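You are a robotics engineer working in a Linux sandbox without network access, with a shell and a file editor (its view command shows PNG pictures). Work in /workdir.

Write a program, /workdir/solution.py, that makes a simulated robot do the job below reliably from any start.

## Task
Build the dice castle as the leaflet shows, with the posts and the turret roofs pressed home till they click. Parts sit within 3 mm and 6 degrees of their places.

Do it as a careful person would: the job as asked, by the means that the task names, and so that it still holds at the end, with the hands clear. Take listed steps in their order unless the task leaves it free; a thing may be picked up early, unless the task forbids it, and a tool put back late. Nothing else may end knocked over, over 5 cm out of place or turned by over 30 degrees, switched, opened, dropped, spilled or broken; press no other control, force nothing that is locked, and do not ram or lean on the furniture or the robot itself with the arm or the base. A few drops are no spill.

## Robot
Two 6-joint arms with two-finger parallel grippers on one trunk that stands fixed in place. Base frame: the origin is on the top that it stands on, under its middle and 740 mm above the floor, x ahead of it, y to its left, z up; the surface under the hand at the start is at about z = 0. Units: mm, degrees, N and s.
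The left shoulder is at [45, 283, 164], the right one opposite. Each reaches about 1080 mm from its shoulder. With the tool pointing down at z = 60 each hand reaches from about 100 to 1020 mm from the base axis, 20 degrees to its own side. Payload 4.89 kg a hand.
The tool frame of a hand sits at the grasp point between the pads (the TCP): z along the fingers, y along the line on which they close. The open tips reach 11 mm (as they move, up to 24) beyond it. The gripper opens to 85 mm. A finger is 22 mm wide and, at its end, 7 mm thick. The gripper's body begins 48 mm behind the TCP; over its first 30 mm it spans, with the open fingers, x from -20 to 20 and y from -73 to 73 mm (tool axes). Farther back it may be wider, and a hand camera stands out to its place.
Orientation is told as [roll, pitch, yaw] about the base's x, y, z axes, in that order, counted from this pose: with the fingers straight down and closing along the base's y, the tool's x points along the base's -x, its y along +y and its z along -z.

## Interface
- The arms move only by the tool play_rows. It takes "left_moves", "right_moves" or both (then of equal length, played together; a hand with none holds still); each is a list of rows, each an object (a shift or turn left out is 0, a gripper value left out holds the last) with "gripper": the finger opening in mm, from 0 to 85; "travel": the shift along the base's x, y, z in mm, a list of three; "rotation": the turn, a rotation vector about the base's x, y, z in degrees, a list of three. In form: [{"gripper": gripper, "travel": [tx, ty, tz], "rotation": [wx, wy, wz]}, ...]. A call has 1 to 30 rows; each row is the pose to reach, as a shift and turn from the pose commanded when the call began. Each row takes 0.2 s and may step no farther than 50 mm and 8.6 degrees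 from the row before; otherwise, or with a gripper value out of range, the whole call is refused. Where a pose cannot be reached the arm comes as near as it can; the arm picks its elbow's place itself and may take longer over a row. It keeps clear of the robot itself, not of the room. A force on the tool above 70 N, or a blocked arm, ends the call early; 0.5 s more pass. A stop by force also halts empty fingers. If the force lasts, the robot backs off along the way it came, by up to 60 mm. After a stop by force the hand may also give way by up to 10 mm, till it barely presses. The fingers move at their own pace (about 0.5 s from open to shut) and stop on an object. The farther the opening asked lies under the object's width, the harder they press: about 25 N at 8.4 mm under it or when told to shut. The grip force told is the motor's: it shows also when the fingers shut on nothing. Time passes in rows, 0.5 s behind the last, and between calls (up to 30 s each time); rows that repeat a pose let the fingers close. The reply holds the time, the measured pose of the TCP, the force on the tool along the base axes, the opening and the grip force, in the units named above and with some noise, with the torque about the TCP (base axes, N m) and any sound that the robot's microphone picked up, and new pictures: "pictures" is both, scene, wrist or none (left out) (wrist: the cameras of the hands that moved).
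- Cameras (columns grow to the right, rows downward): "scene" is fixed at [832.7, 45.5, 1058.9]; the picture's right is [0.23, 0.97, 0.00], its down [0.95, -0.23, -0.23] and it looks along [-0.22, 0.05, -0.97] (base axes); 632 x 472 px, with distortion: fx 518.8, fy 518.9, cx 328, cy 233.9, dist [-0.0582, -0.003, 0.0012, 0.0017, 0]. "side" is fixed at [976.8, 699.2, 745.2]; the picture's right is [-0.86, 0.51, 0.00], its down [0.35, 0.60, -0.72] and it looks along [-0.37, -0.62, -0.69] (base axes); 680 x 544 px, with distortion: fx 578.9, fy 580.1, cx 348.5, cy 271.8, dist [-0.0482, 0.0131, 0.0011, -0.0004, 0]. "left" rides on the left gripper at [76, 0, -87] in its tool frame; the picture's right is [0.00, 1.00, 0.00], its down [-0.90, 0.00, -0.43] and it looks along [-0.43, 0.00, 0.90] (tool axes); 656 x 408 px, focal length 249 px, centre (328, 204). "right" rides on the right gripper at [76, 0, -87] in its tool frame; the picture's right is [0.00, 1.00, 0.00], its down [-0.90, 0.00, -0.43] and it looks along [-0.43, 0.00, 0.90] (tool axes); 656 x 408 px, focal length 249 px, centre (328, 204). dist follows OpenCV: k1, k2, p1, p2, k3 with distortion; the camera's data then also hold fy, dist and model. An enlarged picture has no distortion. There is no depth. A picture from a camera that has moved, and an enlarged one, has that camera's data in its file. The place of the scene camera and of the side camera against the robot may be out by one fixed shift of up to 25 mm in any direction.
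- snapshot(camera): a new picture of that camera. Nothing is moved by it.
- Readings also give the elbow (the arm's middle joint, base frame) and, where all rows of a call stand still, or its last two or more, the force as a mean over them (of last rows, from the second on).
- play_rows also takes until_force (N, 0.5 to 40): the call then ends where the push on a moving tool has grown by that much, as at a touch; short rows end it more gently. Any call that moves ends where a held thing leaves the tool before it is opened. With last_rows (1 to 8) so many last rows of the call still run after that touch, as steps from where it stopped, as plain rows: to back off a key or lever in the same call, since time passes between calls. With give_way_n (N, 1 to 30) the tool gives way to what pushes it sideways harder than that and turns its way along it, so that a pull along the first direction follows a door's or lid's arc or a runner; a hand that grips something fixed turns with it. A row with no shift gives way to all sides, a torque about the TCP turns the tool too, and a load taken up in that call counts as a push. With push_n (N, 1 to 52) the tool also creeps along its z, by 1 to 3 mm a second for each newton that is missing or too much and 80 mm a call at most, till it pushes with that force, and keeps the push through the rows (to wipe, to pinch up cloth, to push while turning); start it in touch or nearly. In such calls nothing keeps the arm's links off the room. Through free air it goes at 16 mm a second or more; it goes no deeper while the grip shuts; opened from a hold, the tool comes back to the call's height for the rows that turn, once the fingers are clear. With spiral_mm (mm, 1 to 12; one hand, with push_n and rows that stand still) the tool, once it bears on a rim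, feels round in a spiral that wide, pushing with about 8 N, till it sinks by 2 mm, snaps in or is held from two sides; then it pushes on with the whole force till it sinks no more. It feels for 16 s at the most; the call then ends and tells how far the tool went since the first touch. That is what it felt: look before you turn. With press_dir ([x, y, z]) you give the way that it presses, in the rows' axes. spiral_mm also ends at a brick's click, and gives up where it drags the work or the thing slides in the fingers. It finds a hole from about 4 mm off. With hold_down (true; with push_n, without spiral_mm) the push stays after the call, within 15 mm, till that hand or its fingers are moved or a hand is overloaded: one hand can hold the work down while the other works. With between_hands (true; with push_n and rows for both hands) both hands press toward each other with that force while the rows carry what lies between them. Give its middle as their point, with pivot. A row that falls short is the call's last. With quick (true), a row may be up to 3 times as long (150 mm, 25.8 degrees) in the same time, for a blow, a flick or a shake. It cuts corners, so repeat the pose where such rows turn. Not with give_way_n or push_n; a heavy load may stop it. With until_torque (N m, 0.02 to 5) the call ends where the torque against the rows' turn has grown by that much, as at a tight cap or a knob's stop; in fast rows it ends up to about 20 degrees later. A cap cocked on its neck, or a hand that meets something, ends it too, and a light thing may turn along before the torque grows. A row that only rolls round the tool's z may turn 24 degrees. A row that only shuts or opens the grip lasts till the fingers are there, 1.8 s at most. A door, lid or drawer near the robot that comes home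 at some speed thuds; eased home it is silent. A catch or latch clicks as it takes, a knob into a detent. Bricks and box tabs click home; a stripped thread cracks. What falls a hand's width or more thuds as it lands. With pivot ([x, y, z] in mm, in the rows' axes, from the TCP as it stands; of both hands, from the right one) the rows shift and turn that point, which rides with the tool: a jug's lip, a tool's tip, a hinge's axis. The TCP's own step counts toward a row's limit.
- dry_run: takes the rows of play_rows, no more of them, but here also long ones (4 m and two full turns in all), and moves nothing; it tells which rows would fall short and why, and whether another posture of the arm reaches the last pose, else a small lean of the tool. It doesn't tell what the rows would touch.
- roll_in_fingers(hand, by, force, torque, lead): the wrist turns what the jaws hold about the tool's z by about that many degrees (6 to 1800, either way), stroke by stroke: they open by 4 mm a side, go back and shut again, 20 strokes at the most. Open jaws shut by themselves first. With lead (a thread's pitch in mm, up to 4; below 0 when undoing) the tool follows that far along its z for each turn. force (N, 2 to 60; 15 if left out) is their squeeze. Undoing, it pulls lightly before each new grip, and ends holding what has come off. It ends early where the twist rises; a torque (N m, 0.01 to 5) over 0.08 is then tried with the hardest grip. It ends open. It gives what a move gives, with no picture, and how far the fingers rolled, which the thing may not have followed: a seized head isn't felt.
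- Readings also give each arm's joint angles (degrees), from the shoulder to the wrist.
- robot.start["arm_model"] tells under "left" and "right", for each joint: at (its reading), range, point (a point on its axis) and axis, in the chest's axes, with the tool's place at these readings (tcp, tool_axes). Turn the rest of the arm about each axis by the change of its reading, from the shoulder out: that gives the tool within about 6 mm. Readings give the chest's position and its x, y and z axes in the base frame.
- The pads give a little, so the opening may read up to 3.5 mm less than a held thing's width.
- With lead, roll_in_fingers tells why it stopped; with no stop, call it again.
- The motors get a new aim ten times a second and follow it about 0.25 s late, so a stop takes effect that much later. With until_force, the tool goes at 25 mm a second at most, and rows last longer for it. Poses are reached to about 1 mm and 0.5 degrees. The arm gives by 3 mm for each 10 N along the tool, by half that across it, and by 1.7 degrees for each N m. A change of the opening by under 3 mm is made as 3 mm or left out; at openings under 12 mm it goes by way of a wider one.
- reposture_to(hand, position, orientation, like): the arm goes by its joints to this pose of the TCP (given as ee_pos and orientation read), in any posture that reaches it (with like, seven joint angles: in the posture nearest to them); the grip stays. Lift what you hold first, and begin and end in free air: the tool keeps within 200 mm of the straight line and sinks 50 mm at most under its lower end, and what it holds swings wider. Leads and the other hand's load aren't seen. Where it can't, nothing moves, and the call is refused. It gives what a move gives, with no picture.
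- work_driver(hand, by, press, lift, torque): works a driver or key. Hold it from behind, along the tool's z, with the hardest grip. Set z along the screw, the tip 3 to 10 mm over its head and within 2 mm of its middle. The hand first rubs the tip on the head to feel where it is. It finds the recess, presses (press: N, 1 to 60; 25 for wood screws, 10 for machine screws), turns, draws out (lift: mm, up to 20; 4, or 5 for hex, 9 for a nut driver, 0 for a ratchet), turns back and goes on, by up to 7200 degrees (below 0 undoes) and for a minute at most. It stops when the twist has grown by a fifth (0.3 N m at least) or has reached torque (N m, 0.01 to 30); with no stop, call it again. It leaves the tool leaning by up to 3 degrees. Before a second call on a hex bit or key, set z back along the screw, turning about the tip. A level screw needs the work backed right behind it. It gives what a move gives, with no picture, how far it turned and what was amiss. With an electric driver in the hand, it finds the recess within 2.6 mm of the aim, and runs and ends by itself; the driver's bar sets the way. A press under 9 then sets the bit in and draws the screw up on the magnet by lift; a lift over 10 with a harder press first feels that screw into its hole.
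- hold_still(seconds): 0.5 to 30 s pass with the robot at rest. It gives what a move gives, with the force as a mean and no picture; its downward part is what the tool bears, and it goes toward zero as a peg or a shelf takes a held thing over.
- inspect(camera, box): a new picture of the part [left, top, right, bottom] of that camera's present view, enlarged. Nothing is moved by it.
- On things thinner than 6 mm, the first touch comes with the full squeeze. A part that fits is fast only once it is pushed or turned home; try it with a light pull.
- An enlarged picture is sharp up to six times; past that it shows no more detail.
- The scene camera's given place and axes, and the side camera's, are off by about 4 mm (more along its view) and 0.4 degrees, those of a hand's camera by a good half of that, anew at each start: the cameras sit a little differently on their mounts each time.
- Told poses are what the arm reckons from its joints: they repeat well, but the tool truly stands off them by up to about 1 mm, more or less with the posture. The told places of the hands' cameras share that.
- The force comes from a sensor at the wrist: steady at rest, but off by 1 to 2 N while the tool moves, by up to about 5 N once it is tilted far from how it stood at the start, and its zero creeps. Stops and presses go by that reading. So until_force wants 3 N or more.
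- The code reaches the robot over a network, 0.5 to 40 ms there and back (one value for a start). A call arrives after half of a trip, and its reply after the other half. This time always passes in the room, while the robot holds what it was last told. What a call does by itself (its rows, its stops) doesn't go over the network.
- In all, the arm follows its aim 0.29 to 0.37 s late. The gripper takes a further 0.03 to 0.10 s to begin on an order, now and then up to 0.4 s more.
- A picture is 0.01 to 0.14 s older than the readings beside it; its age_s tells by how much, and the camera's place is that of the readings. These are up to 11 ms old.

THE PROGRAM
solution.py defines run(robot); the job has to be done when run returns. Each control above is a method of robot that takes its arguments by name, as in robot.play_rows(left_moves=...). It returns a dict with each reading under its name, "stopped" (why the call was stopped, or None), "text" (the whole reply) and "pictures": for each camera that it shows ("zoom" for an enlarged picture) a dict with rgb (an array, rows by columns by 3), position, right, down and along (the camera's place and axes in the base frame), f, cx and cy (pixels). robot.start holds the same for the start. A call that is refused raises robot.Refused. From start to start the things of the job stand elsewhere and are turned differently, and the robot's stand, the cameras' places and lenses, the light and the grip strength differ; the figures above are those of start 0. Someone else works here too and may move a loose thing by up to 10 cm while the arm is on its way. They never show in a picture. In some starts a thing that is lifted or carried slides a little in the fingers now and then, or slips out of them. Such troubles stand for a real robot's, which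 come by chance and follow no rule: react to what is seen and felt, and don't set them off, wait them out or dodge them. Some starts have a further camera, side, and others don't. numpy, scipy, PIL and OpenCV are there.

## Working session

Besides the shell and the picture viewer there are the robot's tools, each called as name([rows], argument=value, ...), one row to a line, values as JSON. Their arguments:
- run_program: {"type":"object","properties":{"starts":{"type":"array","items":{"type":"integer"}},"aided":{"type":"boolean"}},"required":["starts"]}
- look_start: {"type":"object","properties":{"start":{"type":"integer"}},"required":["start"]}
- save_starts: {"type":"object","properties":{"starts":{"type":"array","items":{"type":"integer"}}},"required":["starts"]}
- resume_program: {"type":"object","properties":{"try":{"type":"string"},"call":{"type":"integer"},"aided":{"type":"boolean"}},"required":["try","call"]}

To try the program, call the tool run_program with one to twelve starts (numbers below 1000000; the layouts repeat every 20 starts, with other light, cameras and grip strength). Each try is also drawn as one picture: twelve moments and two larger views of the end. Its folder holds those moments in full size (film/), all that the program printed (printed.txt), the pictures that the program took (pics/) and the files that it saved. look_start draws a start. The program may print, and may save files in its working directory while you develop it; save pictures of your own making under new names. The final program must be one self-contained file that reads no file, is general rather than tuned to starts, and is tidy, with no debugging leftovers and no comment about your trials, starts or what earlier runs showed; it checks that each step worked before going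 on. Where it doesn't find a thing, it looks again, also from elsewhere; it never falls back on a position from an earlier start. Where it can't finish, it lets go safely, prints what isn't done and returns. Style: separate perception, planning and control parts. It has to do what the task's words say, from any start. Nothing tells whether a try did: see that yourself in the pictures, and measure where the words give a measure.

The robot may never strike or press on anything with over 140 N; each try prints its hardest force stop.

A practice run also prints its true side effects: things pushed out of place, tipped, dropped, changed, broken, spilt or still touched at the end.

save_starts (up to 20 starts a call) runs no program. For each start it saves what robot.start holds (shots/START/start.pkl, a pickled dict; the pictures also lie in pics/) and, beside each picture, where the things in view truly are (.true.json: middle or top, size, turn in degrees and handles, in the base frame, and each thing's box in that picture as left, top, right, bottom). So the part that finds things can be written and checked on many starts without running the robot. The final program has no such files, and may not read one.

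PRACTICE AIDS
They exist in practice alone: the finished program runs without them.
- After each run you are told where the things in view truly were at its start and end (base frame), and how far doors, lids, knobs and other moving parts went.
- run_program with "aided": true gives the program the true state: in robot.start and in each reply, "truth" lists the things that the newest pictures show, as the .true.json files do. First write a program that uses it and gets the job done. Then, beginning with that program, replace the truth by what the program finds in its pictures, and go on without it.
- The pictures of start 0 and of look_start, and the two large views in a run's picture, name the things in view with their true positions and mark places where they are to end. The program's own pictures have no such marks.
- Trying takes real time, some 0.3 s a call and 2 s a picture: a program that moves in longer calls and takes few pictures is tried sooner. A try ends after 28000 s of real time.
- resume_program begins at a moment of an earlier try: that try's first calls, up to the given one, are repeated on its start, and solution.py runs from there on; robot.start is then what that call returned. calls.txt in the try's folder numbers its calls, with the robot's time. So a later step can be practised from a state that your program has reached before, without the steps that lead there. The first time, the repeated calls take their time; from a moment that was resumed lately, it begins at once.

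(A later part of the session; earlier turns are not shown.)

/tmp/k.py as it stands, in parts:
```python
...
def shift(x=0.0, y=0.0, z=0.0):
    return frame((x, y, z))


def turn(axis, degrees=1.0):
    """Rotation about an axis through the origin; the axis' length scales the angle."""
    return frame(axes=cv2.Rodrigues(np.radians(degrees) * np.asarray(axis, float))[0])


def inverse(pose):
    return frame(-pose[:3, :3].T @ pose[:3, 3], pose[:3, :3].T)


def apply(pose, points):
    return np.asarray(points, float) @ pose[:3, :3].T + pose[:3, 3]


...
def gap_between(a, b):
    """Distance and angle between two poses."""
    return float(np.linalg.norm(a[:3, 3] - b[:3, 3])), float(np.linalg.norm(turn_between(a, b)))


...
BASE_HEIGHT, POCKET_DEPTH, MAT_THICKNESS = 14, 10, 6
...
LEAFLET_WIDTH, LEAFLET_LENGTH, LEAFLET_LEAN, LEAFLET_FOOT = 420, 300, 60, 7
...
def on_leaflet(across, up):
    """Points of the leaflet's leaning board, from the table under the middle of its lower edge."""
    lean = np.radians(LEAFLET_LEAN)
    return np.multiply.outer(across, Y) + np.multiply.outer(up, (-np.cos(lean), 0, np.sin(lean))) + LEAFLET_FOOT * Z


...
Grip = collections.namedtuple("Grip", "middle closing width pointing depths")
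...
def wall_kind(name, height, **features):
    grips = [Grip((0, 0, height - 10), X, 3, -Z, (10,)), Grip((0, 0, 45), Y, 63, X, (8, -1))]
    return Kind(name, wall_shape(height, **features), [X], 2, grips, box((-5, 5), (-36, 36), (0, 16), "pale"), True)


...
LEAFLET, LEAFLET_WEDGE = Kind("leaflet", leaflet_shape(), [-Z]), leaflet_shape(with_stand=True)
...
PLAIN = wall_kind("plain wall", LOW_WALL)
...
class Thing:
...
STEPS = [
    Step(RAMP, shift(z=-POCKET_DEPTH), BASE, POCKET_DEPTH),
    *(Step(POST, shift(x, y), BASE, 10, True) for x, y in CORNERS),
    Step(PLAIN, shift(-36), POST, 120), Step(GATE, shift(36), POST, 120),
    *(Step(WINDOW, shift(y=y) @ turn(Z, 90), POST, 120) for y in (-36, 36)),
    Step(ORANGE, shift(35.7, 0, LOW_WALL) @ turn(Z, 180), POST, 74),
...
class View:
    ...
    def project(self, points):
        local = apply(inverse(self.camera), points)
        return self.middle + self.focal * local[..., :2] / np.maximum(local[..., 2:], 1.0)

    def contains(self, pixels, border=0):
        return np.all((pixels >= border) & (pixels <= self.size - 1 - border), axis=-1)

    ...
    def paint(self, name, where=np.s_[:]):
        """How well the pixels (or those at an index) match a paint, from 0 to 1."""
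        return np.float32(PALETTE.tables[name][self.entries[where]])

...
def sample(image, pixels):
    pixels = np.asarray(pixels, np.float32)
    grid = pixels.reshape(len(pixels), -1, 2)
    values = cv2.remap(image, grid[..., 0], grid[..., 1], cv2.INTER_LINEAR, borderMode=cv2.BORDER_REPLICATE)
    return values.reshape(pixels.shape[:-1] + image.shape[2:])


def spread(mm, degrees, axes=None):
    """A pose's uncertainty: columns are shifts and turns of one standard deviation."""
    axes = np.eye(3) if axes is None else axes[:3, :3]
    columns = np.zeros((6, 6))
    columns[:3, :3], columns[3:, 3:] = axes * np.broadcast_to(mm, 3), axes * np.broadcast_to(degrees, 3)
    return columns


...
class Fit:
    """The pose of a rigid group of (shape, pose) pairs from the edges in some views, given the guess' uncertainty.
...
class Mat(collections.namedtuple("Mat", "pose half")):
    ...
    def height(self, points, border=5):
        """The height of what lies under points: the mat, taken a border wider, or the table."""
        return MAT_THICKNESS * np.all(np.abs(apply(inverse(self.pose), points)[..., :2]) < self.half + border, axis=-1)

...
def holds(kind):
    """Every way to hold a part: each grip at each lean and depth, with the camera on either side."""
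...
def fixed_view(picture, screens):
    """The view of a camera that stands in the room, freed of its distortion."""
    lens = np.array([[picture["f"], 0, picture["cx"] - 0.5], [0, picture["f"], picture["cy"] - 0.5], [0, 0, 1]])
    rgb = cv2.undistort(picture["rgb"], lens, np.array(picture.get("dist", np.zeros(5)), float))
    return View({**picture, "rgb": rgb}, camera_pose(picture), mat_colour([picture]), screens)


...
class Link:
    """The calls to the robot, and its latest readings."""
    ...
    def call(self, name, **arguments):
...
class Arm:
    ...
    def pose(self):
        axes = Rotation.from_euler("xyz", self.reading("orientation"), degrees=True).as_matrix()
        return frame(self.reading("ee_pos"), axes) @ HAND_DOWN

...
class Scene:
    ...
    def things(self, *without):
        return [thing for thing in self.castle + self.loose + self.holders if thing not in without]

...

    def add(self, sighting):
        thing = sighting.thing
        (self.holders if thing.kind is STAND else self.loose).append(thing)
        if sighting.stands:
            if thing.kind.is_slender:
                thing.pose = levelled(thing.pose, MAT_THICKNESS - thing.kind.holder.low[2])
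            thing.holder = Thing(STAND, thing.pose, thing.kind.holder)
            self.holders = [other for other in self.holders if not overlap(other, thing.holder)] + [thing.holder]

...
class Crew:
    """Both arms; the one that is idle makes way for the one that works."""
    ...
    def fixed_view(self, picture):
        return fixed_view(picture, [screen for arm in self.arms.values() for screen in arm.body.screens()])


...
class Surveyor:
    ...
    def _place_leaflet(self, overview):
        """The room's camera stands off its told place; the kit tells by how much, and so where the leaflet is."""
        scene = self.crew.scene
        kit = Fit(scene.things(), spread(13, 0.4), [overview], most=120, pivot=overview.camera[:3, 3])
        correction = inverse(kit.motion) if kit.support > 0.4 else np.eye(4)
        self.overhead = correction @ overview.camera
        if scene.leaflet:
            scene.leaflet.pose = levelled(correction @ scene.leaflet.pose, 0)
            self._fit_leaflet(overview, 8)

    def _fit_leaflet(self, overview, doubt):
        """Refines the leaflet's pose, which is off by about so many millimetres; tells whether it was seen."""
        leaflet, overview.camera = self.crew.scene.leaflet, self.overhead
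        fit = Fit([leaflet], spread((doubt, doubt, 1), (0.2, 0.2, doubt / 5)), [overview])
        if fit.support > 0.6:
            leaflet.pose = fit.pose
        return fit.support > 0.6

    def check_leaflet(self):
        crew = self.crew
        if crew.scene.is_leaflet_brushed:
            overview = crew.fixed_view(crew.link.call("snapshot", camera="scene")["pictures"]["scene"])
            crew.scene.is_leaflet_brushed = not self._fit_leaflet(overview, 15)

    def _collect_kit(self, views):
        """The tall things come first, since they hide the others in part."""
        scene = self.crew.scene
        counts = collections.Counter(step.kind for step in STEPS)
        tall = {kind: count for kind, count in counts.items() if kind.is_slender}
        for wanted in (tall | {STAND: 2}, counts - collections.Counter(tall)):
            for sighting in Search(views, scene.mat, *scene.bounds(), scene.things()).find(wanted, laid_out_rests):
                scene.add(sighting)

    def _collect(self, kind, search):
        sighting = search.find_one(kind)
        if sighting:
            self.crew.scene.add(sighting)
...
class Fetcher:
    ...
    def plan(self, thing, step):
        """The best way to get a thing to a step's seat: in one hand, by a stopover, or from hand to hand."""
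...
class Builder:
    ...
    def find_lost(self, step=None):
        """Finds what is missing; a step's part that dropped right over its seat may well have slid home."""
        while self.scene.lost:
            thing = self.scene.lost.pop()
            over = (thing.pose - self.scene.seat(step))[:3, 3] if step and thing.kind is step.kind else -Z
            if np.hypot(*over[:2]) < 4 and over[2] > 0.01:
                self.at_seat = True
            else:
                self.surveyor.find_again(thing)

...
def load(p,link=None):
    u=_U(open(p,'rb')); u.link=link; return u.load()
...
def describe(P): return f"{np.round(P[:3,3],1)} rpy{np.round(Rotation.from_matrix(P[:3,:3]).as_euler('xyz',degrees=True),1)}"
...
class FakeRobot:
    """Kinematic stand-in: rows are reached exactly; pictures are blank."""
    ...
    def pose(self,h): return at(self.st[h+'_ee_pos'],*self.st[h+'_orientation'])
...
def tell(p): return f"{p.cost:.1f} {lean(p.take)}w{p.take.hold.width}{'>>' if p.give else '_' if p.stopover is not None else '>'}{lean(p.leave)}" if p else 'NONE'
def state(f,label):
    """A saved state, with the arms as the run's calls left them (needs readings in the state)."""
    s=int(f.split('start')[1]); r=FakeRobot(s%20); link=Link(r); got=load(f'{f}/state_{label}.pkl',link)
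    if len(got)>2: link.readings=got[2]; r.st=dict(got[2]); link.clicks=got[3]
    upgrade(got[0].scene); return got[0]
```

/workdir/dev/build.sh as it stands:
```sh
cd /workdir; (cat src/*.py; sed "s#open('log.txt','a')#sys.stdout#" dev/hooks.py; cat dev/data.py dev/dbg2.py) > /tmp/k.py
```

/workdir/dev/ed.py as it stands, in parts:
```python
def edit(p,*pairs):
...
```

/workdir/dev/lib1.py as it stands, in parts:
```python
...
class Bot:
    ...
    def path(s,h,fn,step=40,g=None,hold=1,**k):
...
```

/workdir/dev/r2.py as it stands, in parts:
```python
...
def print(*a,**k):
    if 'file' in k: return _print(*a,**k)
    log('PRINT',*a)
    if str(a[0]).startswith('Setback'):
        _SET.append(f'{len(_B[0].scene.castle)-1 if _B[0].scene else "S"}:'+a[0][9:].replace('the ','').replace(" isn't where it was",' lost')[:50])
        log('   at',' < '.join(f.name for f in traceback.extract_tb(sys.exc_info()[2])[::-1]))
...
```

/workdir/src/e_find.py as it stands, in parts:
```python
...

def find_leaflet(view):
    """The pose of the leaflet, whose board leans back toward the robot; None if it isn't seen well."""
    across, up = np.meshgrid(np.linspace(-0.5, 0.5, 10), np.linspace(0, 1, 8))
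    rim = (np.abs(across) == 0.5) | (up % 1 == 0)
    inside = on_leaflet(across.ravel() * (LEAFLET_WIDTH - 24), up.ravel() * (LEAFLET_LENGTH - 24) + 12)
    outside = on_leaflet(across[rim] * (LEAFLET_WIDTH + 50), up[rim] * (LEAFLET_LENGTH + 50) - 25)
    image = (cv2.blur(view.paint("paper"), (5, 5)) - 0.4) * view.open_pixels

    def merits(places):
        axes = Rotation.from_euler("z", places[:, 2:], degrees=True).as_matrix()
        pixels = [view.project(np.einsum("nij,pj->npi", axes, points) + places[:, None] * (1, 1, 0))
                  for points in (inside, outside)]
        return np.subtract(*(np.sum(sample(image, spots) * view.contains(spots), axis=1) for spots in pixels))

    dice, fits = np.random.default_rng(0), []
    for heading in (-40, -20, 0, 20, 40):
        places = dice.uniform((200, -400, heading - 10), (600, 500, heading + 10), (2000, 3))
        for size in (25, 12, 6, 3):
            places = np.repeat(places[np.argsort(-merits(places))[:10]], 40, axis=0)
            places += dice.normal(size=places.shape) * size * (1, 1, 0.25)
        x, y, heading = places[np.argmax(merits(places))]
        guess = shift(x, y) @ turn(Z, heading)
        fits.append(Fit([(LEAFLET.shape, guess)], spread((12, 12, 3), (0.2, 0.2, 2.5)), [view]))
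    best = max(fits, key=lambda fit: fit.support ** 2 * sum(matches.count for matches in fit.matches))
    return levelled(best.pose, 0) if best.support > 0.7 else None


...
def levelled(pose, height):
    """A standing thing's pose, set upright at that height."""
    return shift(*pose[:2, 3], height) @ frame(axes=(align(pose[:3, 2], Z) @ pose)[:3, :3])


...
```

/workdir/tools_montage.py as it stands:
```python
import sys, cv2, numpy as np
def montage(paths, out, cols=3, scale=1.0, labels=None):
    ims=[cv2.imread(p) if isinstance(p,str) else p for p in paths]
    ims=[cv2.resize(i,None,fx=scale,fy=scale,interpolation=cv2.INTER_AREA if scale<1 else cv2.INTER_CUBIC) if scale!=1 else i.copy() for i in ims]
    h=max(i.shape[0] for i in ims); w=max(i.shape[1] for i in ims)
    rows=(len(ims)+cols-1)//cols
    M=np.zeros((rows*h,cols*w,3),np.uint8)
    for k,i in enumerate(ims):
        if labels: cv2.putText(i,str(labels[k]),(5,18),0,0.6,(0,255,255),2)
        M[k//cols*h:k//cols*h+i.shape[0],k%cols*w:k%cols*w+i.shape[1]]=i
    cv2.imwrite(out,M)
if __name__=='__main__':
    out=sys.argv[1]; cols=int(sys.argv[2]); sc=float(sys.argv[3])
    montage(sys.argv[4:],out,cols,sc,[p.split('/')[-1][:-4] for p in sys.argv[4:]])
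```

```bash
cd /workdir; cat src/d_fit.py; cat dev/dbg2.py | head -80; cat dev/hooks.py
```

```text
# ======================================================================================
# Perception: pictures, and fitting a shape to their edges
# ======================================================================================

# Each paint from lit to shaded, as log(red/green), log(blue/green) and log brightness against the mat's colour,
# with how far a colour may stray from that line.
PAINTS = {
    "mat": ([(0.10, 0.06, 0.4), (0.0, 0.03, 0.0), (-0.4, 0.0, -0.9)], 0.10),
    "wood": ([(0.69, 0.01, 0.9), (0.81, -0.20, 0.25), (0.93, -0.38, -0.3)], 0.045),
    "pale": ([(0.52, 0.26, 1.0), (0.61, 0.12, 0.55), (0.66, 0.05, -0.1)], 0.055),
    "grey": ([(0.53, 0.35, 0.4), (0.54, 0.34, -0.4)], 0.06),
    "dark": ([(0.55, 0.33, -0.5), (0.58, 0.28, -2.2)], 0.17),
    "brown": ([(0.88, -0.03, 0.15), (1.10, -0.30, -0.6), (1.30, -0.60, -1.5)], 0.07),
    "orange": ([(1.08, -0.35, 0.4), (1.27, -1.0, -0.25), (1.5, -1.6, -0.9)], 0.11),
    "yellow": ([(0.66, -0.6, 0.65), (0.72, -1.25, 0.0), (0.8, -1.7, -0.7)], 0.13),
    "red": ([(1.6, 0.05, -0.1), (2.2, 0.07, -0.8), (2.5, 0.0, -1.6)], 0.16),
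    "felt": ([(1.1, 0.26, 0.1), (1.95, 0.36, -1.1)], 0.08),
    "blue": ([(0.1, 0.72, 0.2), (-0.9, 1.1, -1.0)], 0.18),
}
LOOKS_LIKE = {"pale": {"pale": 1, "wood": 0.42, "grey": 0.3}, "paper": {"pale": 1, "grey": 1},
              "grey": {"grey": 1, "dark": 1}, "brown": {"brown": 1, "red": 0.6, "orange": 0.3}}


def log_colours(rgb):
    return np.log(rgb.astype(np.float32) + 4)


def mat_colour(pictures):
    """The mat's colour as a camera shows it, which tells that camera's gain and colour cast."""
    colours = np.vstack([log_colours(picture["rgb"][::3, ::3]).reshape(-1, 3) for picture in pictures])
    green = (colours[:, 1] > colours[:, 0] + 0.3) & (colours[:, 1] > colours[:, 2] + 0.08) & (colours[:, 1] > 3.6)
    return np.median(colours[green], axis=0) if green.sum() > 300 else np.log([72, 125, 95])


class Palette:
    """A table from colours to the chance that they show each paint."""

    LOW, STEP, COUNT = np.array([-1.4, -2.0, -2.6]), np.array([0.03, 0.03, 0.12]), (150, 120, 34)
    SCALE = np.array([1, 1, 0.35])      # brightness varies more than hue

    def __init__(self):
        grid = np.float32((self.LOW + np.indices(self.COUNT, np.int16).reshape(3, -1).T * self.STEP) * self.SCALE)
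        chances = {}
        for name, (line, stray) in PAINTS.items():
            line, miss = np.float32(np.array(line) * self.SCALE), np.inf
            for a, b in zip(line, line[1:]):
                nearest = a + np.clip((grid - a) @ (b - a) / np.sum((b - a) ** 2), 0, 1)[:, None] * (b - a)
                miss = np.minimum(miss, np.sum((grid - nearest) ** 2, axis=1))
            chances[name] = (1 + miss / (6 * stray ** 2)) ** -4 / stray
        total = sum(chances.values()) + 0.01
        self.tables = {name: np.float16(sum(share * chances[paint] for paint, share in shares.items()) / total)
                       for name, shares in ({name: {name: 1} for name in PAINTS} | LOOKS_LIKE).items()}

    def entries(self, rgb, mat):
        colours = cv2.GaussianBlur(log_colours(rgb), (0, 0), 0.6) - np.float32(mat)
        features = colours @ np.float32([[1, 0, 1 / 3], [-1, -1, 1 / 3], [0, 1, 1 / 3]])
        index = np.rint((features - self.LOW) / self.STEP).astype(int)
        return np.int32(np.ravel_multi_index(tuple(np.moveaxis(index, -1, 0)), self.COUNT, mode="clip"))


PALETTE = Palette()


def covered(points, eye, screens):
    """Which points some (shape, pose) pairs hide from the eye."""
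    hidden = np.zeros(len(points), bool)
    for shape, pose in screens:
        back = inverse(pose)
        hidden[~hidden] = shape.hides(apply(back, points[~hidden]), apply(back, eye))
    return hidden


class View:
    """A picture with its camera's pose, the mat's colour in it, and the solid things known to stand in its way."""

    def __init__(self, picture, camera, mat, screens=()):
        self.rgb, self.camera, self.mat, self.screens = picture["rgb"], camera, mat, list(screens)
        self.focal = picture["f"]
        self.middle = np.array([picture["cx"], picture["cy"]]) - 0.5
        self.size = np.array(self.rgb.shape[1::-1])
        self._slopes = {}

    def project(self, points):
        local = apply(inverse(self.camera), points)
        return self.middle + self.focal * local[..., :2] / np.maximum(local[..., 2:], 1.0)

    def contains(self, pixels, border=0):
        return np.all((pixels >= border) & (pixels <= self.size - 1 - border), axis=-1)

    def screened(self, points, others=()):
        """Which points the hands or the given (shape, pose) pairs cover."""
        return covered(points, self.camera[:3, 3], [*self.screens, *others])

    def slopes(self, blur):
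        """Colour gradients along x and y at a scale, and the level of their noise."""
        if blur not in self._slopes:
            image = cv2.GaussianBlur(np.log(self.rgb.astype(np.float32) + 25), (0, 0), blur)
            dx, dy = (cv2.Sobel(image, cv2.CV_32F, i, 1 - i, scale=blur / 8) for i in (1, 0))
            self._slopes[blur] = dx, dy, float(np.median(np.linalg.norm(dx[::4, ::4], axis=2))) + 0.002
        return self._slopes[blur]

    def entries(self):
        return PALETTE.entries(self.rgb, self.mat)

    def paint(self, name, where=np.s_[:]):
        """How well the pixels (or those at an index) match a paint, from 0 to 1."""
        return np.float32(PALETTE.tables[name][self.entries[where]])

    def outline(self, solid, pose):
        """The corners, in pixels, of the outline of as much of a solid as lies before the camera."""
        points = apply(pose, solid.vertices)
        ahead = lambda points: apply(inverse(self.camera), points)[:, 2] > 10
        if not ahead(points).all():
            points = apply(pose, np.linspace(*np.array(solid.edges).transpose(1, 0, 2)[:2], 8)).reshape(-1, 3)
            points = points[ahead(points)]
        return cv2.convexHull(np.float32(self.project(points)))[:, 0] if len(points) > 2 else np.zeros((0, 2))

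    def open_pixels(self):
        """1 where no screen covers the picture, else 0."""
        mask = np.ones(self.rgb.shape[:2], np.uint8)
        for outline in (self.outline(solid, pose) for shape, pose in self.screens for solid in shape.solids):
            if len(outline):
                cv2.fillConvexPoly(mask, np.int32(outline), 0)
        return mask

    def homography(self, corner, cell):
        """From the cells of a level grid with that corner to pixels."""
        lens = np.array([[self.focal, 0, self.middle[0]], [0, self.focal, self.middle[1]], [0, 0, 1]])
        return lens @ inverse(self.camera)[:3] @ np.column_stack([(cell, 0, 0, 0), (0, cell, 0, 0), (*corner, 1)])


def sample(image, pixels):
    pixels = np.asarray(pixels, np.float32)
    grid = pixels.reshape(len(pixels), -1, 2)
    values = cv2.remap(image, grid[..., 0], grid[..., 1], cv2.INTER_LINEAR, borderMode=cv2.BORDER_REPLICATE)
    return values.reshape(pixels.shape[:-1] + image.shape[2:])


def spread(mm, degrees, axes=None):
    """A pose's uncertainty: columns are shifts and turns of one standard deviation."""
    axes = np.eye(3) if axes is None else axes[:3, :3]
    columns = np.zeros((6, 6))
    columns[:3, :3], columns[3:, 3:] = axes * np.broadcast_to(mm, 3), axes * np.broadcast_to(degrees, 3)
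    return columns


def nudged(pose, twist, pivot):
    return shift(*(pivot + twist[:3])) @ turn(twist[3:]) @ shift(*-pivot) @ pose


class EdgeMatches:
    """The visible edge points of a posed shape in a view, each with the picture's edges near it."""

    CANDIDATES = 4

    def __init__(self, shape, pose, view, others, most):
        self.view, edges = view, shape.edges
        eye = apply(inverse(pose), view.camera[:3, 3])
        sight = eye - edges.point
        faces = np.sum(sight * edges.left, axis=1), np.sum(sight * edges.right, axis=1)
        wanted = np.where(edges.rounded, faces[0] * faces[1] <= 0, np.maximum(*faces) > 0)
        wanted &= np.abs(np.sum(unit(sight) * edges.along, axis=1)) < 0.97
        wanted &= view.contains(view.project(apply(pose, edges.point)), 3)
        index = np.flatnonzero(wanted)
        index = index[::len(index) // (2 * most) + 1]
        index = index[~shape.hides(edges.point[index], eye)]
        index = index[~view.screened(apply(pose, edges.point[index]), others)]
        self.count, self.local, self.paints = len(index), edges.point[index], edges.paint[index]
        self.points = apply(pose, self.local)
        self.pixels = view.project(self.points)
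        step = lambda directions: view.project(self.points + 0.1 * directions @ pose[:3, :3].T) - self.pixels
        self.normals = unit(step(edges.along[index]))[:, ::-1] * (1, -1)
        self.normals *= np.where(np.sum(step(edges.inward[index]) * self.normals, axis=1) > 0, 1, -1)[:, None]
        # How many pixels a point moves across its edge for a millimetre along each base axis.
        self.pull = np.stack([np.sum((view.project(self.points + 0.01 * axis) - self.pixels) * self.normals, axis=1)
                              for axis in (X, Y, Z)], axis=1) * 100

    def jacobian(self, pivot):
        return np.hstack([self.pull, np.radians(np.cross(self.points - pivot, self.pull))])

    def search(self, reach):
        """Finds the edges within reach (pixels) that have the part's paint on their inner side."""
        self.blur = blur = 1 if reach <= 16 else 2 if reach <= 36 else 4
        offsets = np.arange(-int(reach / blur) - 1, int(reach / blur) + 2) * float(blur)
        pixels = self.pixels[:, None] + offsets[:, None] * self.normals[:, None]
        dx, dy, noise = self.view.slopes(blur)
        dx, dy, (nx, ny) = sample(dx, pixels), sample(dy, pixels), self.normals.T[:, :, None, None]
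        across, along = np.linalg.norm(dx * nx + dy * ny, axis=2), np.linalg.norm(dx * ny - dy * nx, axis=2)
        before, here, after = across[:, :-2], across[:, 1:-1], across[:, 2:]
        is_edge = (here > before) & (here >= after) & (here > 2.5 * noise) & (here > 1.8 * along[:, 1:-1])
        strength = np.where(is_edge & self.view.contains(pixels[:, 1:-1], 1), here / (here + 6 * noise), 0)
        inner = pixels[:, 1:-1] + (1.5 + 1.5 * blur) * self.normals[:, None]
        inner = np.clip(np.rint(inner), 0, self.view.size - 1).astype(int)
        for name in set(self.paints):
            rows = self.paints == name
            strength[rows] *= 0.2 + 0.8 * self.view.paint(name, (inner[rows, :, 1], inner[rows, :, 0]))
        place = offsets[1:-1] + blur * (before - after) / np.minimum(2 * (before - 2 * here + after), -1e-9)
        best = np.argsort(-strength, axis=1)[:, :self.CANDIDATES]
        self.strength = np.take_along_axis(strength, best, 1)
        self.offsets = np.where(self.strength > 0, np.take_along_axis(place, best, 1), 1e3)


class Fit:
    """The pose of a rigid group of (shape, pose) pairs from the edges in some views, given the guess' uncertainty.

    pose is that of the first; support is the share of the visible edges that the pictures confirm.
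    """

    STAGES = (1.0, 0.3, 0.08, 0.0)
    INDEPENDENT = 30        # the edge points of a view count as this many separate measurements

    def __init__(self, group, uncertainty, views, others=(), stages=STAGES, most=350, pivot=None):
        group = [tuple(member) for member in group]
        self.pose, self.motion = group[0][1], np.eye(4)
        self.support = self.quality = 0.0
        self.covariance = uncertainty @ uncertainty.T
        pivot = apply(self.pose, group[0][0].centre) if pivot is None else pivot
        state, dice = np.zeros(6), np.random.default_rng(0)
        for scale in stages:
            moved = [(shape, self.motion @ pose) for shape, pose in group]
            found = [[EdgeMatches(shape, pose, view, [*moved[:i], *moved[i + 1:], *others], most)
                      for i, (shape, pose) in enumerate(moved)] for view in views]
            self.matches, weights = [], []
            for in_view in found:
                count = sum(matches.count for matches in in_view)
                self.matches += [matches for matches in in_view if matches.count and count >= 8]
                weights += [self.INDEPENDENT / max(count, 100)] * (count if count >= 8 else 0)
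            if not self.matches:
                return
            slopes = [matches.jacobian(apply(self.motion, pivot)) @ uncertainty for matches in self.matches]
            for matches, slope in zip(self.matches, slopes):
                matches.search(np.clip(2.5 * scale * np.percentile(np.linalg.norm(slope, axis=1), 80), 5, 90))
            self._slope, self._weight = np.vstack(slopes), np.array(weights)
            self._offsets = np.vstack([matches.offsets for matches in self.matches])
            self._strength = np.vstack([matches.strength for matches in self.matches])
            self._blur = np.concatenate([np.full(matches.count, matches.blur) for matches in self.matches])
            steps = [self._descend(start, state) for start in self._starts(scale, state, dice)]
            step = max(steps, key=lambda step: self._merit(step[None], state, 1.0)[0])
            state = state + step
            self.motion = nudged(np.eye(4), uncertainty @ state, pivot)
            self.pose = self.motion @ group[0][1]
        self.residuals, self.weights = self._nearest(step, 1.0)
        self.support = float(np.mean((np.abs(self.residuals) < 1.6) & (self.weights > 0.04)))
        self.quality = float(np.mean(self.weights))
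        self.covariance = uncertainty @ np.linalg.inv(self._normal_matrix(self.weights)) @ uncertainty.T

    def _starts(self, scale, state, dice):
        """The standing pose and the most promising of many random ones near it."""
        starts = np.zeros((1, 6))
        if scale > 0:
            tries = dice.normal(size=(900, 6)) * scale * dice.uniform(0.4, 1.4, (900, 1))
            for keep in (30, 5):
                tries = tries[np.argsort(-self._merit(tries, state, 2.5, stride=3))[:keep]]
                if keep > 5:
                    tries = np.repeat(tries, 20, axis=0) + dice.normal(size=(20 * keep, 6)) * scale * 0.25
            starts = np.vstack([starts, tries])
        return starts

    def _merit(self, steps, state, width, stride=1):
        rows = slice(None, None, stride)
        moved = (steps @ self._slope[rows].T).astype(np.float32)
        miss = (self._offsets[rows].astype(np.float32) - moved[..., None]) / (width * self._blur[rows, None])
        hit = np.max(self._strength[rows] / (1 + miss * miss), axis=2)
        return 6 * stride * hit @ self._weight[rows] - 0.5 * np.sum((state + steps) ** 2, axis=1)

    def _nearest(self, step, width):
        miss = self._offsets - (self._slope @ step)[:, None]
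        weights = self._strength / (1 + (miss / (width * self._blur[:, None])) ** 2) ** 2
        rows, best = np.arange(len(miss)), np.argmax(weights, axis=1)
        return miss[rows, best], weights[rows, best]

    def _normal_matrix(self, weights):
        return np.eye(6) + self._slope.T @ (self._slope * (weights * self._weight * 4 / self._blur ** 2)[:, None])

    def _descend(self, step, state):
        for width in (3, 2.5, 2, 1.5, 1.2, 1, 1, 1):
            miss, weights = self._nearest(step, width)
            push = self._slope.T @ (weights * self._weight * 4 / self._blur ** 2 * miss) - (state + step)
            step = step + np.linalg.solve(self._normal_matrix(weights), push)
        return step
import time,sys
sys.path.insert(0,'/workdir')
from tools_montage import montage
def rpy(r,p,y): return frame(axes=Rotation.from_euler('xyz',[r,p,y],degrees=True).as_matrix())@HAND_DOWN
def at(p,r=0,pi=0,y=0): return shift(*p)@rpy(r,pi,y)
def overlay(view,items,gamma=.8,scale=1):
    items=[tuple(i) for i in items]
    im=np.uint8(255*(view.rgb[...,::-1]/255.)**gamma).copy()
    if scale!=1: im=cv2.resize(im,None,fx=scale,fy=scale,interpolation=cv2.INTER_CUBIC)
    for k,(shape,pose) in enumerate(items):
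        m=EdgeMatches(shape,pose,view,[i for j,i in enumerate(items) if j!=k],3000)
        if m.count==0: continue
        m.search(5)
        ok=np.any((np.abs(m.offsets)<1.6)&(m.strength>.1),axis=1)
        for p,o in zip(m.pixels,ok): cv2.circle(im,tuple(int(round(((v+.5)*scale-.5)*16)) for v in p),8,(0,255,0) if o else (255,0,255),-1,cv2.LINE_AA,4)
    return im
def describe(P): return f"{np.round(P[:3,3],1)} rpy{np.round(Rotation.from_matrix(P[:3,:3]).as_euler('xyz',degrees=True),1)}"
COL=dict(brown=(19,69,139),red=(0,0,255),pale=(255,255,255),orange=(0,140,255),yellow=(0,220,220),blue=(255,0,0),grey=(128,128,128),felt=(255,0,255),mat=(0,120,0),wood=(140,140,0))
def classes(v): return np.uint8(np.clip(sum(v.paint(n)[...,None]*np.float32(c) for n,c in COL.items()),0,255)*(.5+.5*v.open_pixels[...,None]))
def survey_views(s):
    L=pickle.load(open(f'/workdir/runs/007_start{s}/log.pkl','rb'))[:-1]
    mats={h:mat_colour([l['pic'] for l in L if l['cam']==h]) for h in('left','right')}
    V=[]
    for l in L:
        h=l['cam']; T=at(l['st'][h+'_ee_pos'],*l['st'][h+'_orientation'])
        v=View(l['pic'],told(l['pic']),mats[h],[(hand_shape(85,False),T)]); v.side=h; v.tool=T; V.append(v)
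    return V
NAMES={'dice ramp':'ramp','battlement ring':'ring','corner post':'post','turret roof':'roof'}
def check(things,s):
    """Only what is wrong or missing."""
    T=truth_of(s); out=[]; cnt=collections.Counter(t.kind.name for t in things); errs=[]
    for x in T:
        name=NAMES.get(x['name'],x['name']); c=[t for t in things if t.kind.name==name]
        if not c: out.append('MISSING '+name); continue
        t=min(c,key=lambda t:np.linalg.norm(x['centre']-t.centre)); e=t.centre-x['centre']; tilt=angle_between(t.pose[:3,2],Z)
        errs.append(np.linalg.norm(e))
        if np.linalg.norm(e)>3.5 or abs(tilt-x['tilt'])>6: out.append(f"{name} e{np.round(e).astype(int)} t{tilt:.0f}/{x['tilt']}")
    out+=[f'{k.name} x{cnt[k.name]}' for k,n in collections.Counter(s.kind for s in STEPS).items() if k is not BASE and cnt[k.name]!=n]
    print(s,len(things),'med %.1f'%np.median(errs),' | '.join(out))
class FakeRobot:
    """Kinematic stand-in: rows are reached exactly; pictures are blank."""
    class Refused(Exception): pass
    def __init__(self,s):
        self.start=pickle.load(open(f'/workdir/shots/{s}/start.pkl','rb')); self.st=dict(self.start); self.n=0; self.t=0
    def pose(self,h): return at(self.st[h+'_ee_pos'],*self.st[h+'_orientation'])
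    def play_rows(self,left_moves=None,right_moves=None,**o):
        self.st=dict(self.st); self.n+=1
        for h,rows in(('left',left_moves),('right',right_moves)):
            if not rows: continue
            assert len(rows)<=30
            P0=P=self.pose(h)
            for r in rows:
                Q=turn(r['rotation'])@P0; Q[:3,3]=P0[:3,3]+r['travel']
                mm,dg=gap_between(P,Q); assert mm<=50 and dg<=8.6,(mm,dg); P=Q
                if 'gripper' in r: self.st[h+'_width']=r['gripper']
            self.t+=.5+.2*len(rows)
            self.st[h+'_ee_pos']=P[:3,3]; self.st[h+'_orientation']=Rotation.from_matrix((P@HAND_DOWN)[:3,:3]).as_euler('xyz',degrees=True)
        self.st['t']=self.t; self.st['stopped']=None
        return self.st
    def inspect(self,camera,box): return {'pictures':{'zoom':self.start['pictures'][camera]}}

def why(M,side,hold,pose,sc):
    tool=pose@hold.tool; room=M.room; out=[]
    def culprit(body):
        c={}
        for t in sc.things()+[sc.leaflet]:
            if np.linalg.norm(t.centre-apply(pose,M.kind.shape.centre))<3: continue
            c[t.kind.name]=min(c.get(t.kind.name,9),Room(sc.mat,None,[t],[]).gap(body,6))
        if Room(sc.mat,None,[],[]).gap(body,6)<1.4: return 'table/self'
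        k=min(c,key=c.get); return k
    if room.gap_of(hand_shape(hold.width),tool,2)<1.4:
        c=apply(tool,hand_shape(hold.width).vertices)
        if np.min(c[:,2]-sc.mat.height(c))<.7: return 'table'
    for n,(opening,stop) in enumerate(((hold.opening,tool),(hold.opening,tool@shift(z=-HOVER)),(hold.width,shift(z=M.rise)@tool))):
        body=M.bodies[side].holding(opening).at(stop)
        if body is None: return 'reach'
        g=room.gap(body,6)
        if g<1.4: return f'{n}{culprit(body)}{g:.0f}'
        out.append(room.brush(body))
    return f'ok b{max(out):.0f}'

import pickle, time, sys, os, json
sys.path.insert(0,'/workdir')
_T0=time.time()
_LOG=open('log.txt','a')
def log(*a):
    print(f"[{time.time()-_T0:5.0f}]",*a,file=_LOG,flush=True)
_NAMED={}
for _n,_v in list(globals().items()):
    if isinstance(_v,Kind):
        _NAMED[_n]=_v; _NAMED[_n+'.shape']=_v.shape
        if _v.holder: _NAMED[_n+'.holder']=_v.holder; _NAMED[_n+'.standing']=_v.rests[-1][1]
_NAMED['LEAFLET_WEDGE']=LEAFLET_WEDGE
_IDS={id(v):k for k,v in _NAMED.items()}
_CLASSES={n:v for n,v in list(globals().items()) if isinstance(v,type) and v.__module__==Thing.__module__}
class _P(pickle.Pickler):
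    def persistent_id(self,o):
        if isinstance(o,type) and _CLASSES.get(o.__name__) is o: return 'class:'+o.__name__
        if type(o).__name__=='Link': return 'link'
        return _IDS.get(id(o))
    def reducer_override(self,o):
        if type(o) is View:
            return object.__new__,(View,),{**{k:v for k,v in o.__dict__.items() if k not in('entries','open_pixels')},'_slopes':{}}
        if type(o) is Shape:
            return object.__new__,(Shape,),{k:v for k,v in o.__dict__.items() if k not in('edges','skin')}
        return NotImplemented
class _U(pickle.Unpickler):
    link=None
    def persistent_load(self,k):
        if k=='link': return self.link
        return _CLASSES[k[6:]] if k.startswith('class:') else _NAMED[k]
def dump(o,p):
    with open(p,'wb') as f: _P(f).dump(o)
def load(p,link=None):
    u=_U(open(p,'rb')); u.link=link; return u.load()
cv2.setNumThreads(1)
```

```bash
cd /workdir; cat > /tmp/ed2.py <<'EOF'
exec(open('/workdir/dev/ed.py').read())
edit('e_find.py',
(('def find_leaflet(view):','    best = max(fits, key=lambda fit: fit.support ** 2'),
'''def best_place(view, paint, inside, outside, middle, leeway):
    """The pose on the table, about a middle (x, y, heading), at which a paint shows inside and not outside."""
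    image, dice = (cv2.blur(view.paint(paint), (5, 5)) - 0.4) * view.open_pixels, np.random.default_rng(0)

    def merits(places):
        axes = Rotation.from_euler("z", places[:, 2:], degrees=True).as_matrix()
        pixels = [view.project(np.einsum("nij,pj->npi", axes, points) + places[:, None] * (1, 1, 0))
                  for points in (inside, outside)]
        return np.subtract(*(np.sum(sample(image, spots) * view.contains(spots), axis=1) for spots in pixels))

    places = middle + dice.uniform(-1, 1, (2000, 3)) * leeway
    for size in (25, 12, 6, 3, 1.5):
        places = np.repeat(places[np.argsort(-merits(places))[:10]], 40, axis=0)
        places += dice.normal(size=places.shape) * size * (1, 1, 0.25)
    x, y, heading = places[np.argmax(merits(places))]
    return shift(x, y) @ turn(Z, heading)


def mat_motion(view, mat, riders):
    """How the mat has been moved together with the things that ride on it; None if a view shows them in place."""
    rim = np.array([place for along in np.linspace(-1, 1, 16) for side in (-1, 1)
                    for place in ((along, side, 1), (side, along, 1))])
    inside, outside = (np.vstack([rim * (*mat.half + sign * border, MAT_THICKNESS) for border in (4, 12, 35)])
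                       for sign in (-1, 1))
    middle = (*mat.pose[:2, 3], np.degrees(np.arctan2(mat.pose[1, 0], mat.pose[0, 0])))
    motion = best_place(view, "mat", inside, outside, middle, (120, 120, 25)) @ inverse(levelled(mat.pose, 0))
    if np.linalg.norm(apply(motion @ mat.pose, inside) - apply(mat.pose, inside), axis=1).max() < 12:
        return None
    still, moved = (Fit([(shape, guess @ pose) for shape, pose in riders], spread((4, 4, 0.3), (0.03, 0.03, 0.6)),
                        [view], most=120, pivot=mat.pose[:3, 3]) for guess in (np.eye(4), motion))
    return levelled(moved.motion @ motion, 0) if moved.support > still.support + 0.08 else None


def find_leaflet(view):
    """The pose of the leaflet, whose board leans back toward the robot; None if it isn't seen well."""
    across, up = np.meshgrid(np.linspace(-0.5, 0.5, 10), np.linspace(0, 1, 8))
    rim = (np.abs(across) == 0.5) | (up % 1 == 0)
    inside = on_leaflet(across.ravel() * (LEAFLET_WIDTH - 24), up.ravel() * (LEAFLET_LENGTH - 24) + 12)
    outside = on_leaflet(across[rim] * (LEAFLET_WIDTH + 50), up[rim] * (LEAFLET_LENGTH + 50) - 25)
    guesses = [best_place(view, "paper", inside, outside, (400, 50, heading), (200, 450, 10))
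               for heading in (-40, -20, 0, 20, 40)]
    fits = [Fit([(LEAFLET.shape, guess)], spread((12, 12, 3), (0.2, 0.2, 2.5)), [view]) for guess in guesses]
    best = max(fits, key=lambda fit: fit.support ** 2'''))
EOF
cat dev/ed.py; cp -r src /tmp/src_bak1; python3 /tmp/ed2.py; sed -n '/^def find_leaflet/,/^@functools/p' src/e_find.py; ls runs/039_start85/film runs/039_start85/pics | head -30; cat dev/data.py
```

```text
def edit(p,*pairs):
    p='/workdir/src/'+p if '/' not in p else p
    s=open(p).read()
    for a,b in pairs:
        if isinstance(a,tuple):
            i=s.index(a[0]); j=s.index(a[1],i+1) if a[1] else len(s); s=s[:i]+b+s[j:]
        else:
            assert s.count(a)==1,(p,a,s.count(a))
            s=s.replace(a,b)
    open(p,'w').write(s)
def find_leaflet(view):
    """The pose of the leaflet, whose board leans back toward the robot; None if it isn't seen well."""
    across, up = np.meshgrid(np.linspace(-0.5, 0.5, 10), np.linspace(0, 1, 8))
    rim = (np.abs(across) == 0.5) | (up % 1 == 0)
    inside = on_leaflet(across.ravel() * (LEAFLET_WIDTH - 24), up.ravel() * (LEAFLET_LENGTH - 24) + 12)
    outside = on_leaflet(across[rim] * (LEAFLET_WIDTH + 50), up[rim] * (LEAFLET_LENGTH + 50) - 25)
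    guesses = [best_place(view, "paper", inside, outside, (400, 50, heading), (200, 450, 10))
               for heading in (-40, -20, 0, 20, 40)]
    fits = [Fit([(LEAFLET.shape, guess)], spread((12, 12, 3), (0.2, 0.2, 2.5)), [view]) for guess in guesses]
    best = max(fits, key=lambda fit: fit.support ** 2    best = max(fits, key=lambda fit: fit.support ** 2 * sum(matches.count for matches in fit.matches))
    return levelled(best.pose, 0) if best.support > 0.7 else None


@functools.lru_cache(maxsize=None)
runs/039_start85/film:
00_0s.png
01_42s.png
02_131s.png
03_218s.png
04_306s.png
05_426s.png
06_597s.png
07_825s.png
08_1078s.png
09_1339s.png
10_1569s.png
11_1825s.png

runs/039_start85/pics:
000_left.json
000_left.png
000_right.json
000_right.png
000_scene.json
000_scene.png
000_side.json
000_side.png
002_zoom.json
002_zoom.png
005_zoom.json
005_zoom.png
007_zoom.json
007_zoom.png
009_zoom.json
import pickle,json,glob
def told(c): return frame(c['position'],np.column_stack([c['right'],c['down'],c['along']]))
def truth_of(s):
    T={}
    for f in glob.glob(f'/workdir/shots/{s%20}/pics/*.true.json'):
        for t in json.load(open(f))['things']: T[(t['name'],tuple(t['centre']))]=t
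    return list(T.values())
def offset_of(s):
    g=[t for t in truth_of(s) if t['name']=='plain wall'][0]['centre']; return np.array([round((g[0]-501)/50)*50,round((g[1]-275)/50)*50,0.])
STARTS=[0]+list(range(2,20))
```

```bash
cd /workdir; cat > /tmp/ed3.py <<'EOF'
exec(open('/workdir/dev/ed.py').read())
edit('e_find.py',('    best = max(fits, key=lambda fit: fit.support ** 2    best = max(','    best = max('))
edit('i_job.py',('''    def add(self, sighting):''','''    def on_mat(self, things):
        return [thing for thing in things if self.mat.height(thing.centre, 0)]

    def move_mat(self, motion):
        for thing in self.on_mat(self.things() + self.lost):
            thing.pose, thing.examined = motion @ thing.pose, False
        self.mat = self.mat._replace(pose=motion @ self.mat.pose)

    def add(self, sighting):'''))
edit('j_survey.py',
(('    def _fit_leaflet(self','    def _collect_kit'),'''    def _fit_leaflet(self, overview, doubt):
        """Refines the leaflet's pose, which is off by about so many millimetres; tells whether it was seen."""
        leaflet = self.crew.scene.leaflet
        fit = Fit([leaflet], spread((doubt, doubt, 1), (0.2, 0.2, doubt / 5)), [overview])
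        if fit.support > 0.6:
            leaflet.pose = fit.pose
        return fit.support > 0.6

    def _new_overview(self):
        overview = self.crew.fixed_view(self.crew.link.call("snapshot", camera="scene")["pictures"]["scene"])
        overview.camera = self.overhead
        return overview

    def check_leaflet(self):
        if self.crew.scene.is_leaflet_brushed:
            self.crew.scene.is_leaflet_brushed = not self._fit_leaflet(self._new_overview(), 15)

    def check_mat(self):
        """Follows the mat, should it have been moved with all that is on it."""
        scene = self.crew.scene
        motion = mat_motion(self._new_overview(), scene.mat, scene.on_mat(scene.things()))
        if motion is not None:
            print("The mat has been moved.")
            scene.move_mat(motion)

'''),
('''        self.overhead = correction @ overview.camera
''','''        self.overhead = overview.camera = correction @ overview.camera
'''))
edit('m_build.py',('''        while self.scene.lost:
            thing = self.scene.lost.pop()
''','''        while self.scene.lost:
            self.surveyor.check_mat()
            thing = self.scene.lost.pop()
'''))
EOF
python3 /tmp/ed3.py; sh dev/build.sh; grep -n "def state" -A14 /tmp/k.py; cat runs/039_start85/pics/000_scene.json | head -c 700; python3 -c "
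from PIL import Image; print(Image.open('/workdir/runs/039_start85/film/06_597s.png').size)"; ls runs/039_start85/state_* | xargs -n1 basename | tr '\n' ' '
```

```text
2806:def state(f,label):
2807-    """A saved state, with the arms as the run's calls left them (needs readings in the state)."""
2808-    s=int(f.split('start')[1]); r=FakeRobot(s%20); link=Link(r); got=load(f'{f}/state_{label}.pkl',link)
2809-    if len(got)>2: link.readings=got[2]; r.st=dict(got[2]); link.clicks=got[3]
2810-    upgrade(got[0].scene); return got[0]
{"position": [986.9, 19.0, 1182.0], "right": [-0.2053, 0.9787, 0.0], "down": [0.9196, 0.1929, -0.3422], "along": [-0.3349, -0.0703, -0.9396], "f": 470.6, "cx": 328.0, "cy": 233.9, "fy": 470.7, "dist": [-0.0582, -0.003, 0.0012, 0.0017, 0], "model": "radial", "age_s": 0.119}(640, 400)
state_0.pkl state_0a1.pkl state_1.pkl state_1a1.pkl state_2.pkl state_2a1.pkl state_3.pkl state_3a1.pkl state_3a2.pkl state_4.pkl state_5.pkl state_5a1.pkl state_6.pkl state_6a1.pkl state_6a2.pkl state_7.pkl state_7a1.pkl state_7a2.pkl state_8.pkl state_8a1.pkl state_8a10.pkl state_8a11.pkl state_8a12.pkl state_8a13.pkl state_8a14.pkl state_8a15.pkl state_8a16.pkl state_8a17.pkl state_8a18.pkl state_8a19.pkl state_8a2.pkl state_8a3.pkl state_8a4.pkl state_8a5.pkl state_8a6.pkl state_8a7.pkl state_8a8.pkl state_8a9.pkl 
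```

```bash
cd /workdir; cat > /tmp/q5.py <<'EOF'
import os; os.environ['OPENBLAS_NUM_THREADS']='1'
exec(open('/tmp/k.py').read())
import glob
from PIL import Image
rng=np.random.default_rng(0)
for f in sorted(glob.glob('/workdir/runs/03[5-9]_start*')):
    if not os.path.exists(f+'/state_0.pkl'): continue
    B=state(f,0); sc=B.scene
    pic=json.load(open(f+'/pics/000_scene.json')); pic['rgb']=np.array(Image.open(f+'/pics/000_scene.png').convert('RGB'))
    v=fixed_view(pic,[]); v.camera=B.surveyor.overhead
    t=time.time(); out=[str(mat_motion(v,sc.mat,sc.on_mat(sc.things())) is None)]
    lf=find_leaflet(v); out.append('leaf %s'%(None if lf is None else np.round(gap_between(lf,sc.leaflet.pose),1)))
    for i in range(3):
        m=shift(*sc.mat.pose[:2,3])@shift(*rng.uniform(-75,75,2))@turn(Z,rng.uniform(-12,12))@shift(*-sc.mat.pose[:2,3])
        riders=[Thing(x.kind,m@x.pose,x.shape) for x in sc.on_mat(sc.things())]
        got=mat_motion(v,sc.mat._replace(pose=m@sc.mat.pose),riders)
        out.append('NONE' if got is None else '%.1f'%max(np.linalg.norm(apply(got@m,x.centre)-x.centre) for x in sc.on_mat(sc.things())))
    print(f[-7:],out,'%.0fs'%(time.time()-t),flush=True)
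EOF
python3 /tmp/q5.py
```

```text
start62 ['True', 'leaf [1.  0.1]', '0.4', '0.3', '0.3'] 7s
start64 ['True', 'leaf None', '1.1', '1.4', '1.1'] 5s
start65 ['True', 'leaf [0.9 0.1]', '0.6', '0.6', '0.7'] 6s
start66 ['True', 'leaf [0.3 0. ]', '0.2', '0.2', '0.2'] 6s
start67 ['True', 'leaf [0.2 0. ]', '0.2', '0.3', '0.3'] 6s
start68 ['True', 'leaf [0.2 0. ]', '0.4', '0.4', '0.3'] 6s
start69 ['True', 'leaf [0.8 0.1]', '0.4', '0.3', '0.4'] 6s
start70 ['True', 'leaf [0.3 0. ]', '0.5', '0.6', '0.6'] 6s
start71 ['True', 'leaf [0.5 0. ]', '0.3', '0.3', '0.3'] 6s
start73 ['True', 'leaf [0.2 0. ]', '0.1', '0.1', '0.2'] 6s
start74 ['True', 'leaf [0.4 0. ]', '0.6', '0.6', '0.5'] 6s
start75 ['True', 'leaf None', '0.6', '0.5', '0.4'] 6s
start80 ['True', 'leaf [0.2 0.1]', '0.6', '0.6', '0.5'] 6s
start82 ['True', 'leaf [0.5 0. ]', '0.4', '0.4', '0.5'] 6s
start84 ['True', 'leaf [0.5 0. ]', '0.8', '0.9', '0.8'] 6s
start85 ['True', 'leaf [0.6 0.3]', '0.5', '0.4', '0.4'] 6s
start86 ['True', 'leaf [1.  0.2]', '0.4', '0.4', '0.5'] 6s
```

```bash
cd /workdir; cat > /tmp/q6.py <<'EOF'
import os; os.environ['OPENBLAS_NUM_THREADS']='1'
exec(open('/tmp/k.py').read())
new=find_leaflet
src=open('/tmp/src_bak1/e_find.py').read(); exec(src[src.index('def find_leaflet'):src.index('@functools.lru_cache')]); old=find_leaflet
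for s in sorted(int(d) for d in os.listdir('/workdir/shots')):
    if not os.path.exists(f'/workdir/shots/{s}/start.pkl'): continue
    r=FakeRobot(s); crew=Crew(Link(r)); v=crew.fixed_view(r.start['pictures']['scene'])
    a,b=old(v),new(v)
    print(s,None if a is None or b is None else np.round(gap_between(a,b),1),a is None,b is None,end=' | ',flush=True)
EOF
python3 /tmp/q6.py
```

```text
0 [0.1 0. ] False False | 2 [0. 0.] False False | 3 [0. 0.] False False | 4 [0. 0.] False False | 5 [0. 0.] False False | 6 [0.4 0.1] False False | 7 [0.1 0. ] False False | 8 [0.2 0.1] False False | 9 [0.3 0.2] False False | 10 [0. 0.] False False | 11 [0.6 0.2] False False | 12 [0.4 0.1] False False | 13 [0.8 0.1] False False | 14 [0. 0.] False False | 15 [0.5 0.2] False False | 16 [0. 0.] False False | 17 [0.1 0. ] False False | 18 [0. 0.] False False | 19 [0. 0.] False False | 
```

```bash
cd /workdir; cat > /tmp/ed4.py <<'EOF'
exec(open('/workdir/dev/ed.py').read())
edit('c_kit.py',('''    grips = [Grip((0, 0, height - 10), X, 3, -Z, (10,)), Grip((0, 0, 45), Y, 63, X, (8, -1))]
''','''    grips = [Grip((0, 0, height - 10), X, 3, -Z, (10,)), Grip((0, 0, 45), Y, 63, X, (8, -1)),
             *(Grip((0, 21.5, z), X, 3, -Y, (10,)) for z in (50, 14, height - 14))]
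'''))
EOF
python3 /tmp/ed4.py; sh dev/build.sh; cat > /tmp/q7.py <<'EOF'
import os; os.environ['OPENBLAS_NUM_THREADS']='1'
exec(open('/tmp/k.py').read())
print(len(holds(PLAIN)))
f='/workdir/runs/039_start82'
import glob
for p in sorted(glob.glob(f+'/state_5a*.pkl')):
    lab=p.split('state_')[1][:-4]
    B=state(f,lab); sc=B.scene
    ths=[t for t in sc.loose+sc.lost if t.kind is PLAIN]
    for th in ths:
        if th not in sc.loose: sc.loose.append(th)
        t=time.time(); pl=B.fetcher.plan(th,STEPS[5])
        print(lab,describe(th.pose),tell(pl),'%.0fs'%(time.time()-t),flush=True)
EOF
python3 /tmp/q7.py;  grep -E "STEP|DROP|plan |PRINT|search | at " runs/039_start82/log.txt | grep -v saved | cut -c1-180 | sed -n '/STEP 5/,/STEP 6/p' | tail -n +71 | grep -v "  at "
```

```text
226
5a1 [499.5 274.8 164.5] rpy[-0.1  0.2 -0.3] 0.0 l0w3>l0 0s
5a2 [522.  243.6  27.7] rpy[-46.2   0.9   0.5] 1.5 l31w3>l15 0s
5a3 [520.4 246.9  27.4] rpy[-46.7   2.9  -0.1] 5.8 l28w3>>r0 3s
5a4 [501.3 267.8  28.2] rpy[-46.7   3.2  -0.1] 5.4 l14w3>>r15 2s
5a5 [526.3 241.1  28.8] rpy[-47.3  -3.1   0.1] 1.7 l32w3>l15 0s
5a6 [496.  373.9  56.4] rpy[ -93.2   -0.4 -176.7] 5.4 r18w3>>l0 2s
5a7 [461.  271.1   8.3] rpy[-67.2  89.6  25.8] NONE 2s
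5a8 [461.1 270.8   8.3] rpy[-133.1   89.9  -40.4] NONE 2s
5a9 [461.1 270.8   8.1] rpy[-115.    89.6  -22.2] NONE 2s
[ 1406]   plan plain wall [461.1 270.8   8.3] rpy[-133.1   89.9  -40.4] truth-model [ 0.3  0.3 -0.2] tilt 90 turn None NONE
[ 1406] PRINT Setback: the plain wall isn't where it was
[ 1418]   search plain wall 3 views -> [461.1 270.9   8.1] rpy[-29.7  89.8  62.9] tilt 90 s0.91 truth-model [ 0.2  0.1 -0.2] tilt 90 turn None (2s)
[ 1430]   search plain wall 3 views -> [461.1 270.8   8.1] rpy[-115.    89.6  -22.2] tilt 90 s0.87 truth-model [0.4 0.3 0. ] tilt 90 turn None (2s)
[ 1431]   plan plain wall [461.1 270.8   8.1] rpy[-115.    89.6  -22.2] truth-model [0.4 0.3 0. ] tilt 90 turn None NONE
[ 1431] PRINT Setback: the plain wall isn't where it was
[ 1441]   search plain wall 3 views -> [456.3 371.1   9.3] rpy[158.8  89.3  71.6] tilt 91 s0.86 truth-model [ 0.2 -0.1 -0.8] tilt 90 turn None (2s)
[ 1452]   search plain wall 3 views -> [456.1 370.9   8.5] rpy[133.7  89.2  46.5] tilt 91 s0.83 truth-model [ 0.5  0.1 -0. ] tilt 90 turn None (2s)
[ 1453]   plan plain wall [456.1 370.9   8.5] rpy[133.7  89.2  46.5] truth-model [ 0.5  0.1 -0. ] tilt 90 turn None 5.3 l1w63>>r0
[ 1528] STEP 6 gate wall
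```

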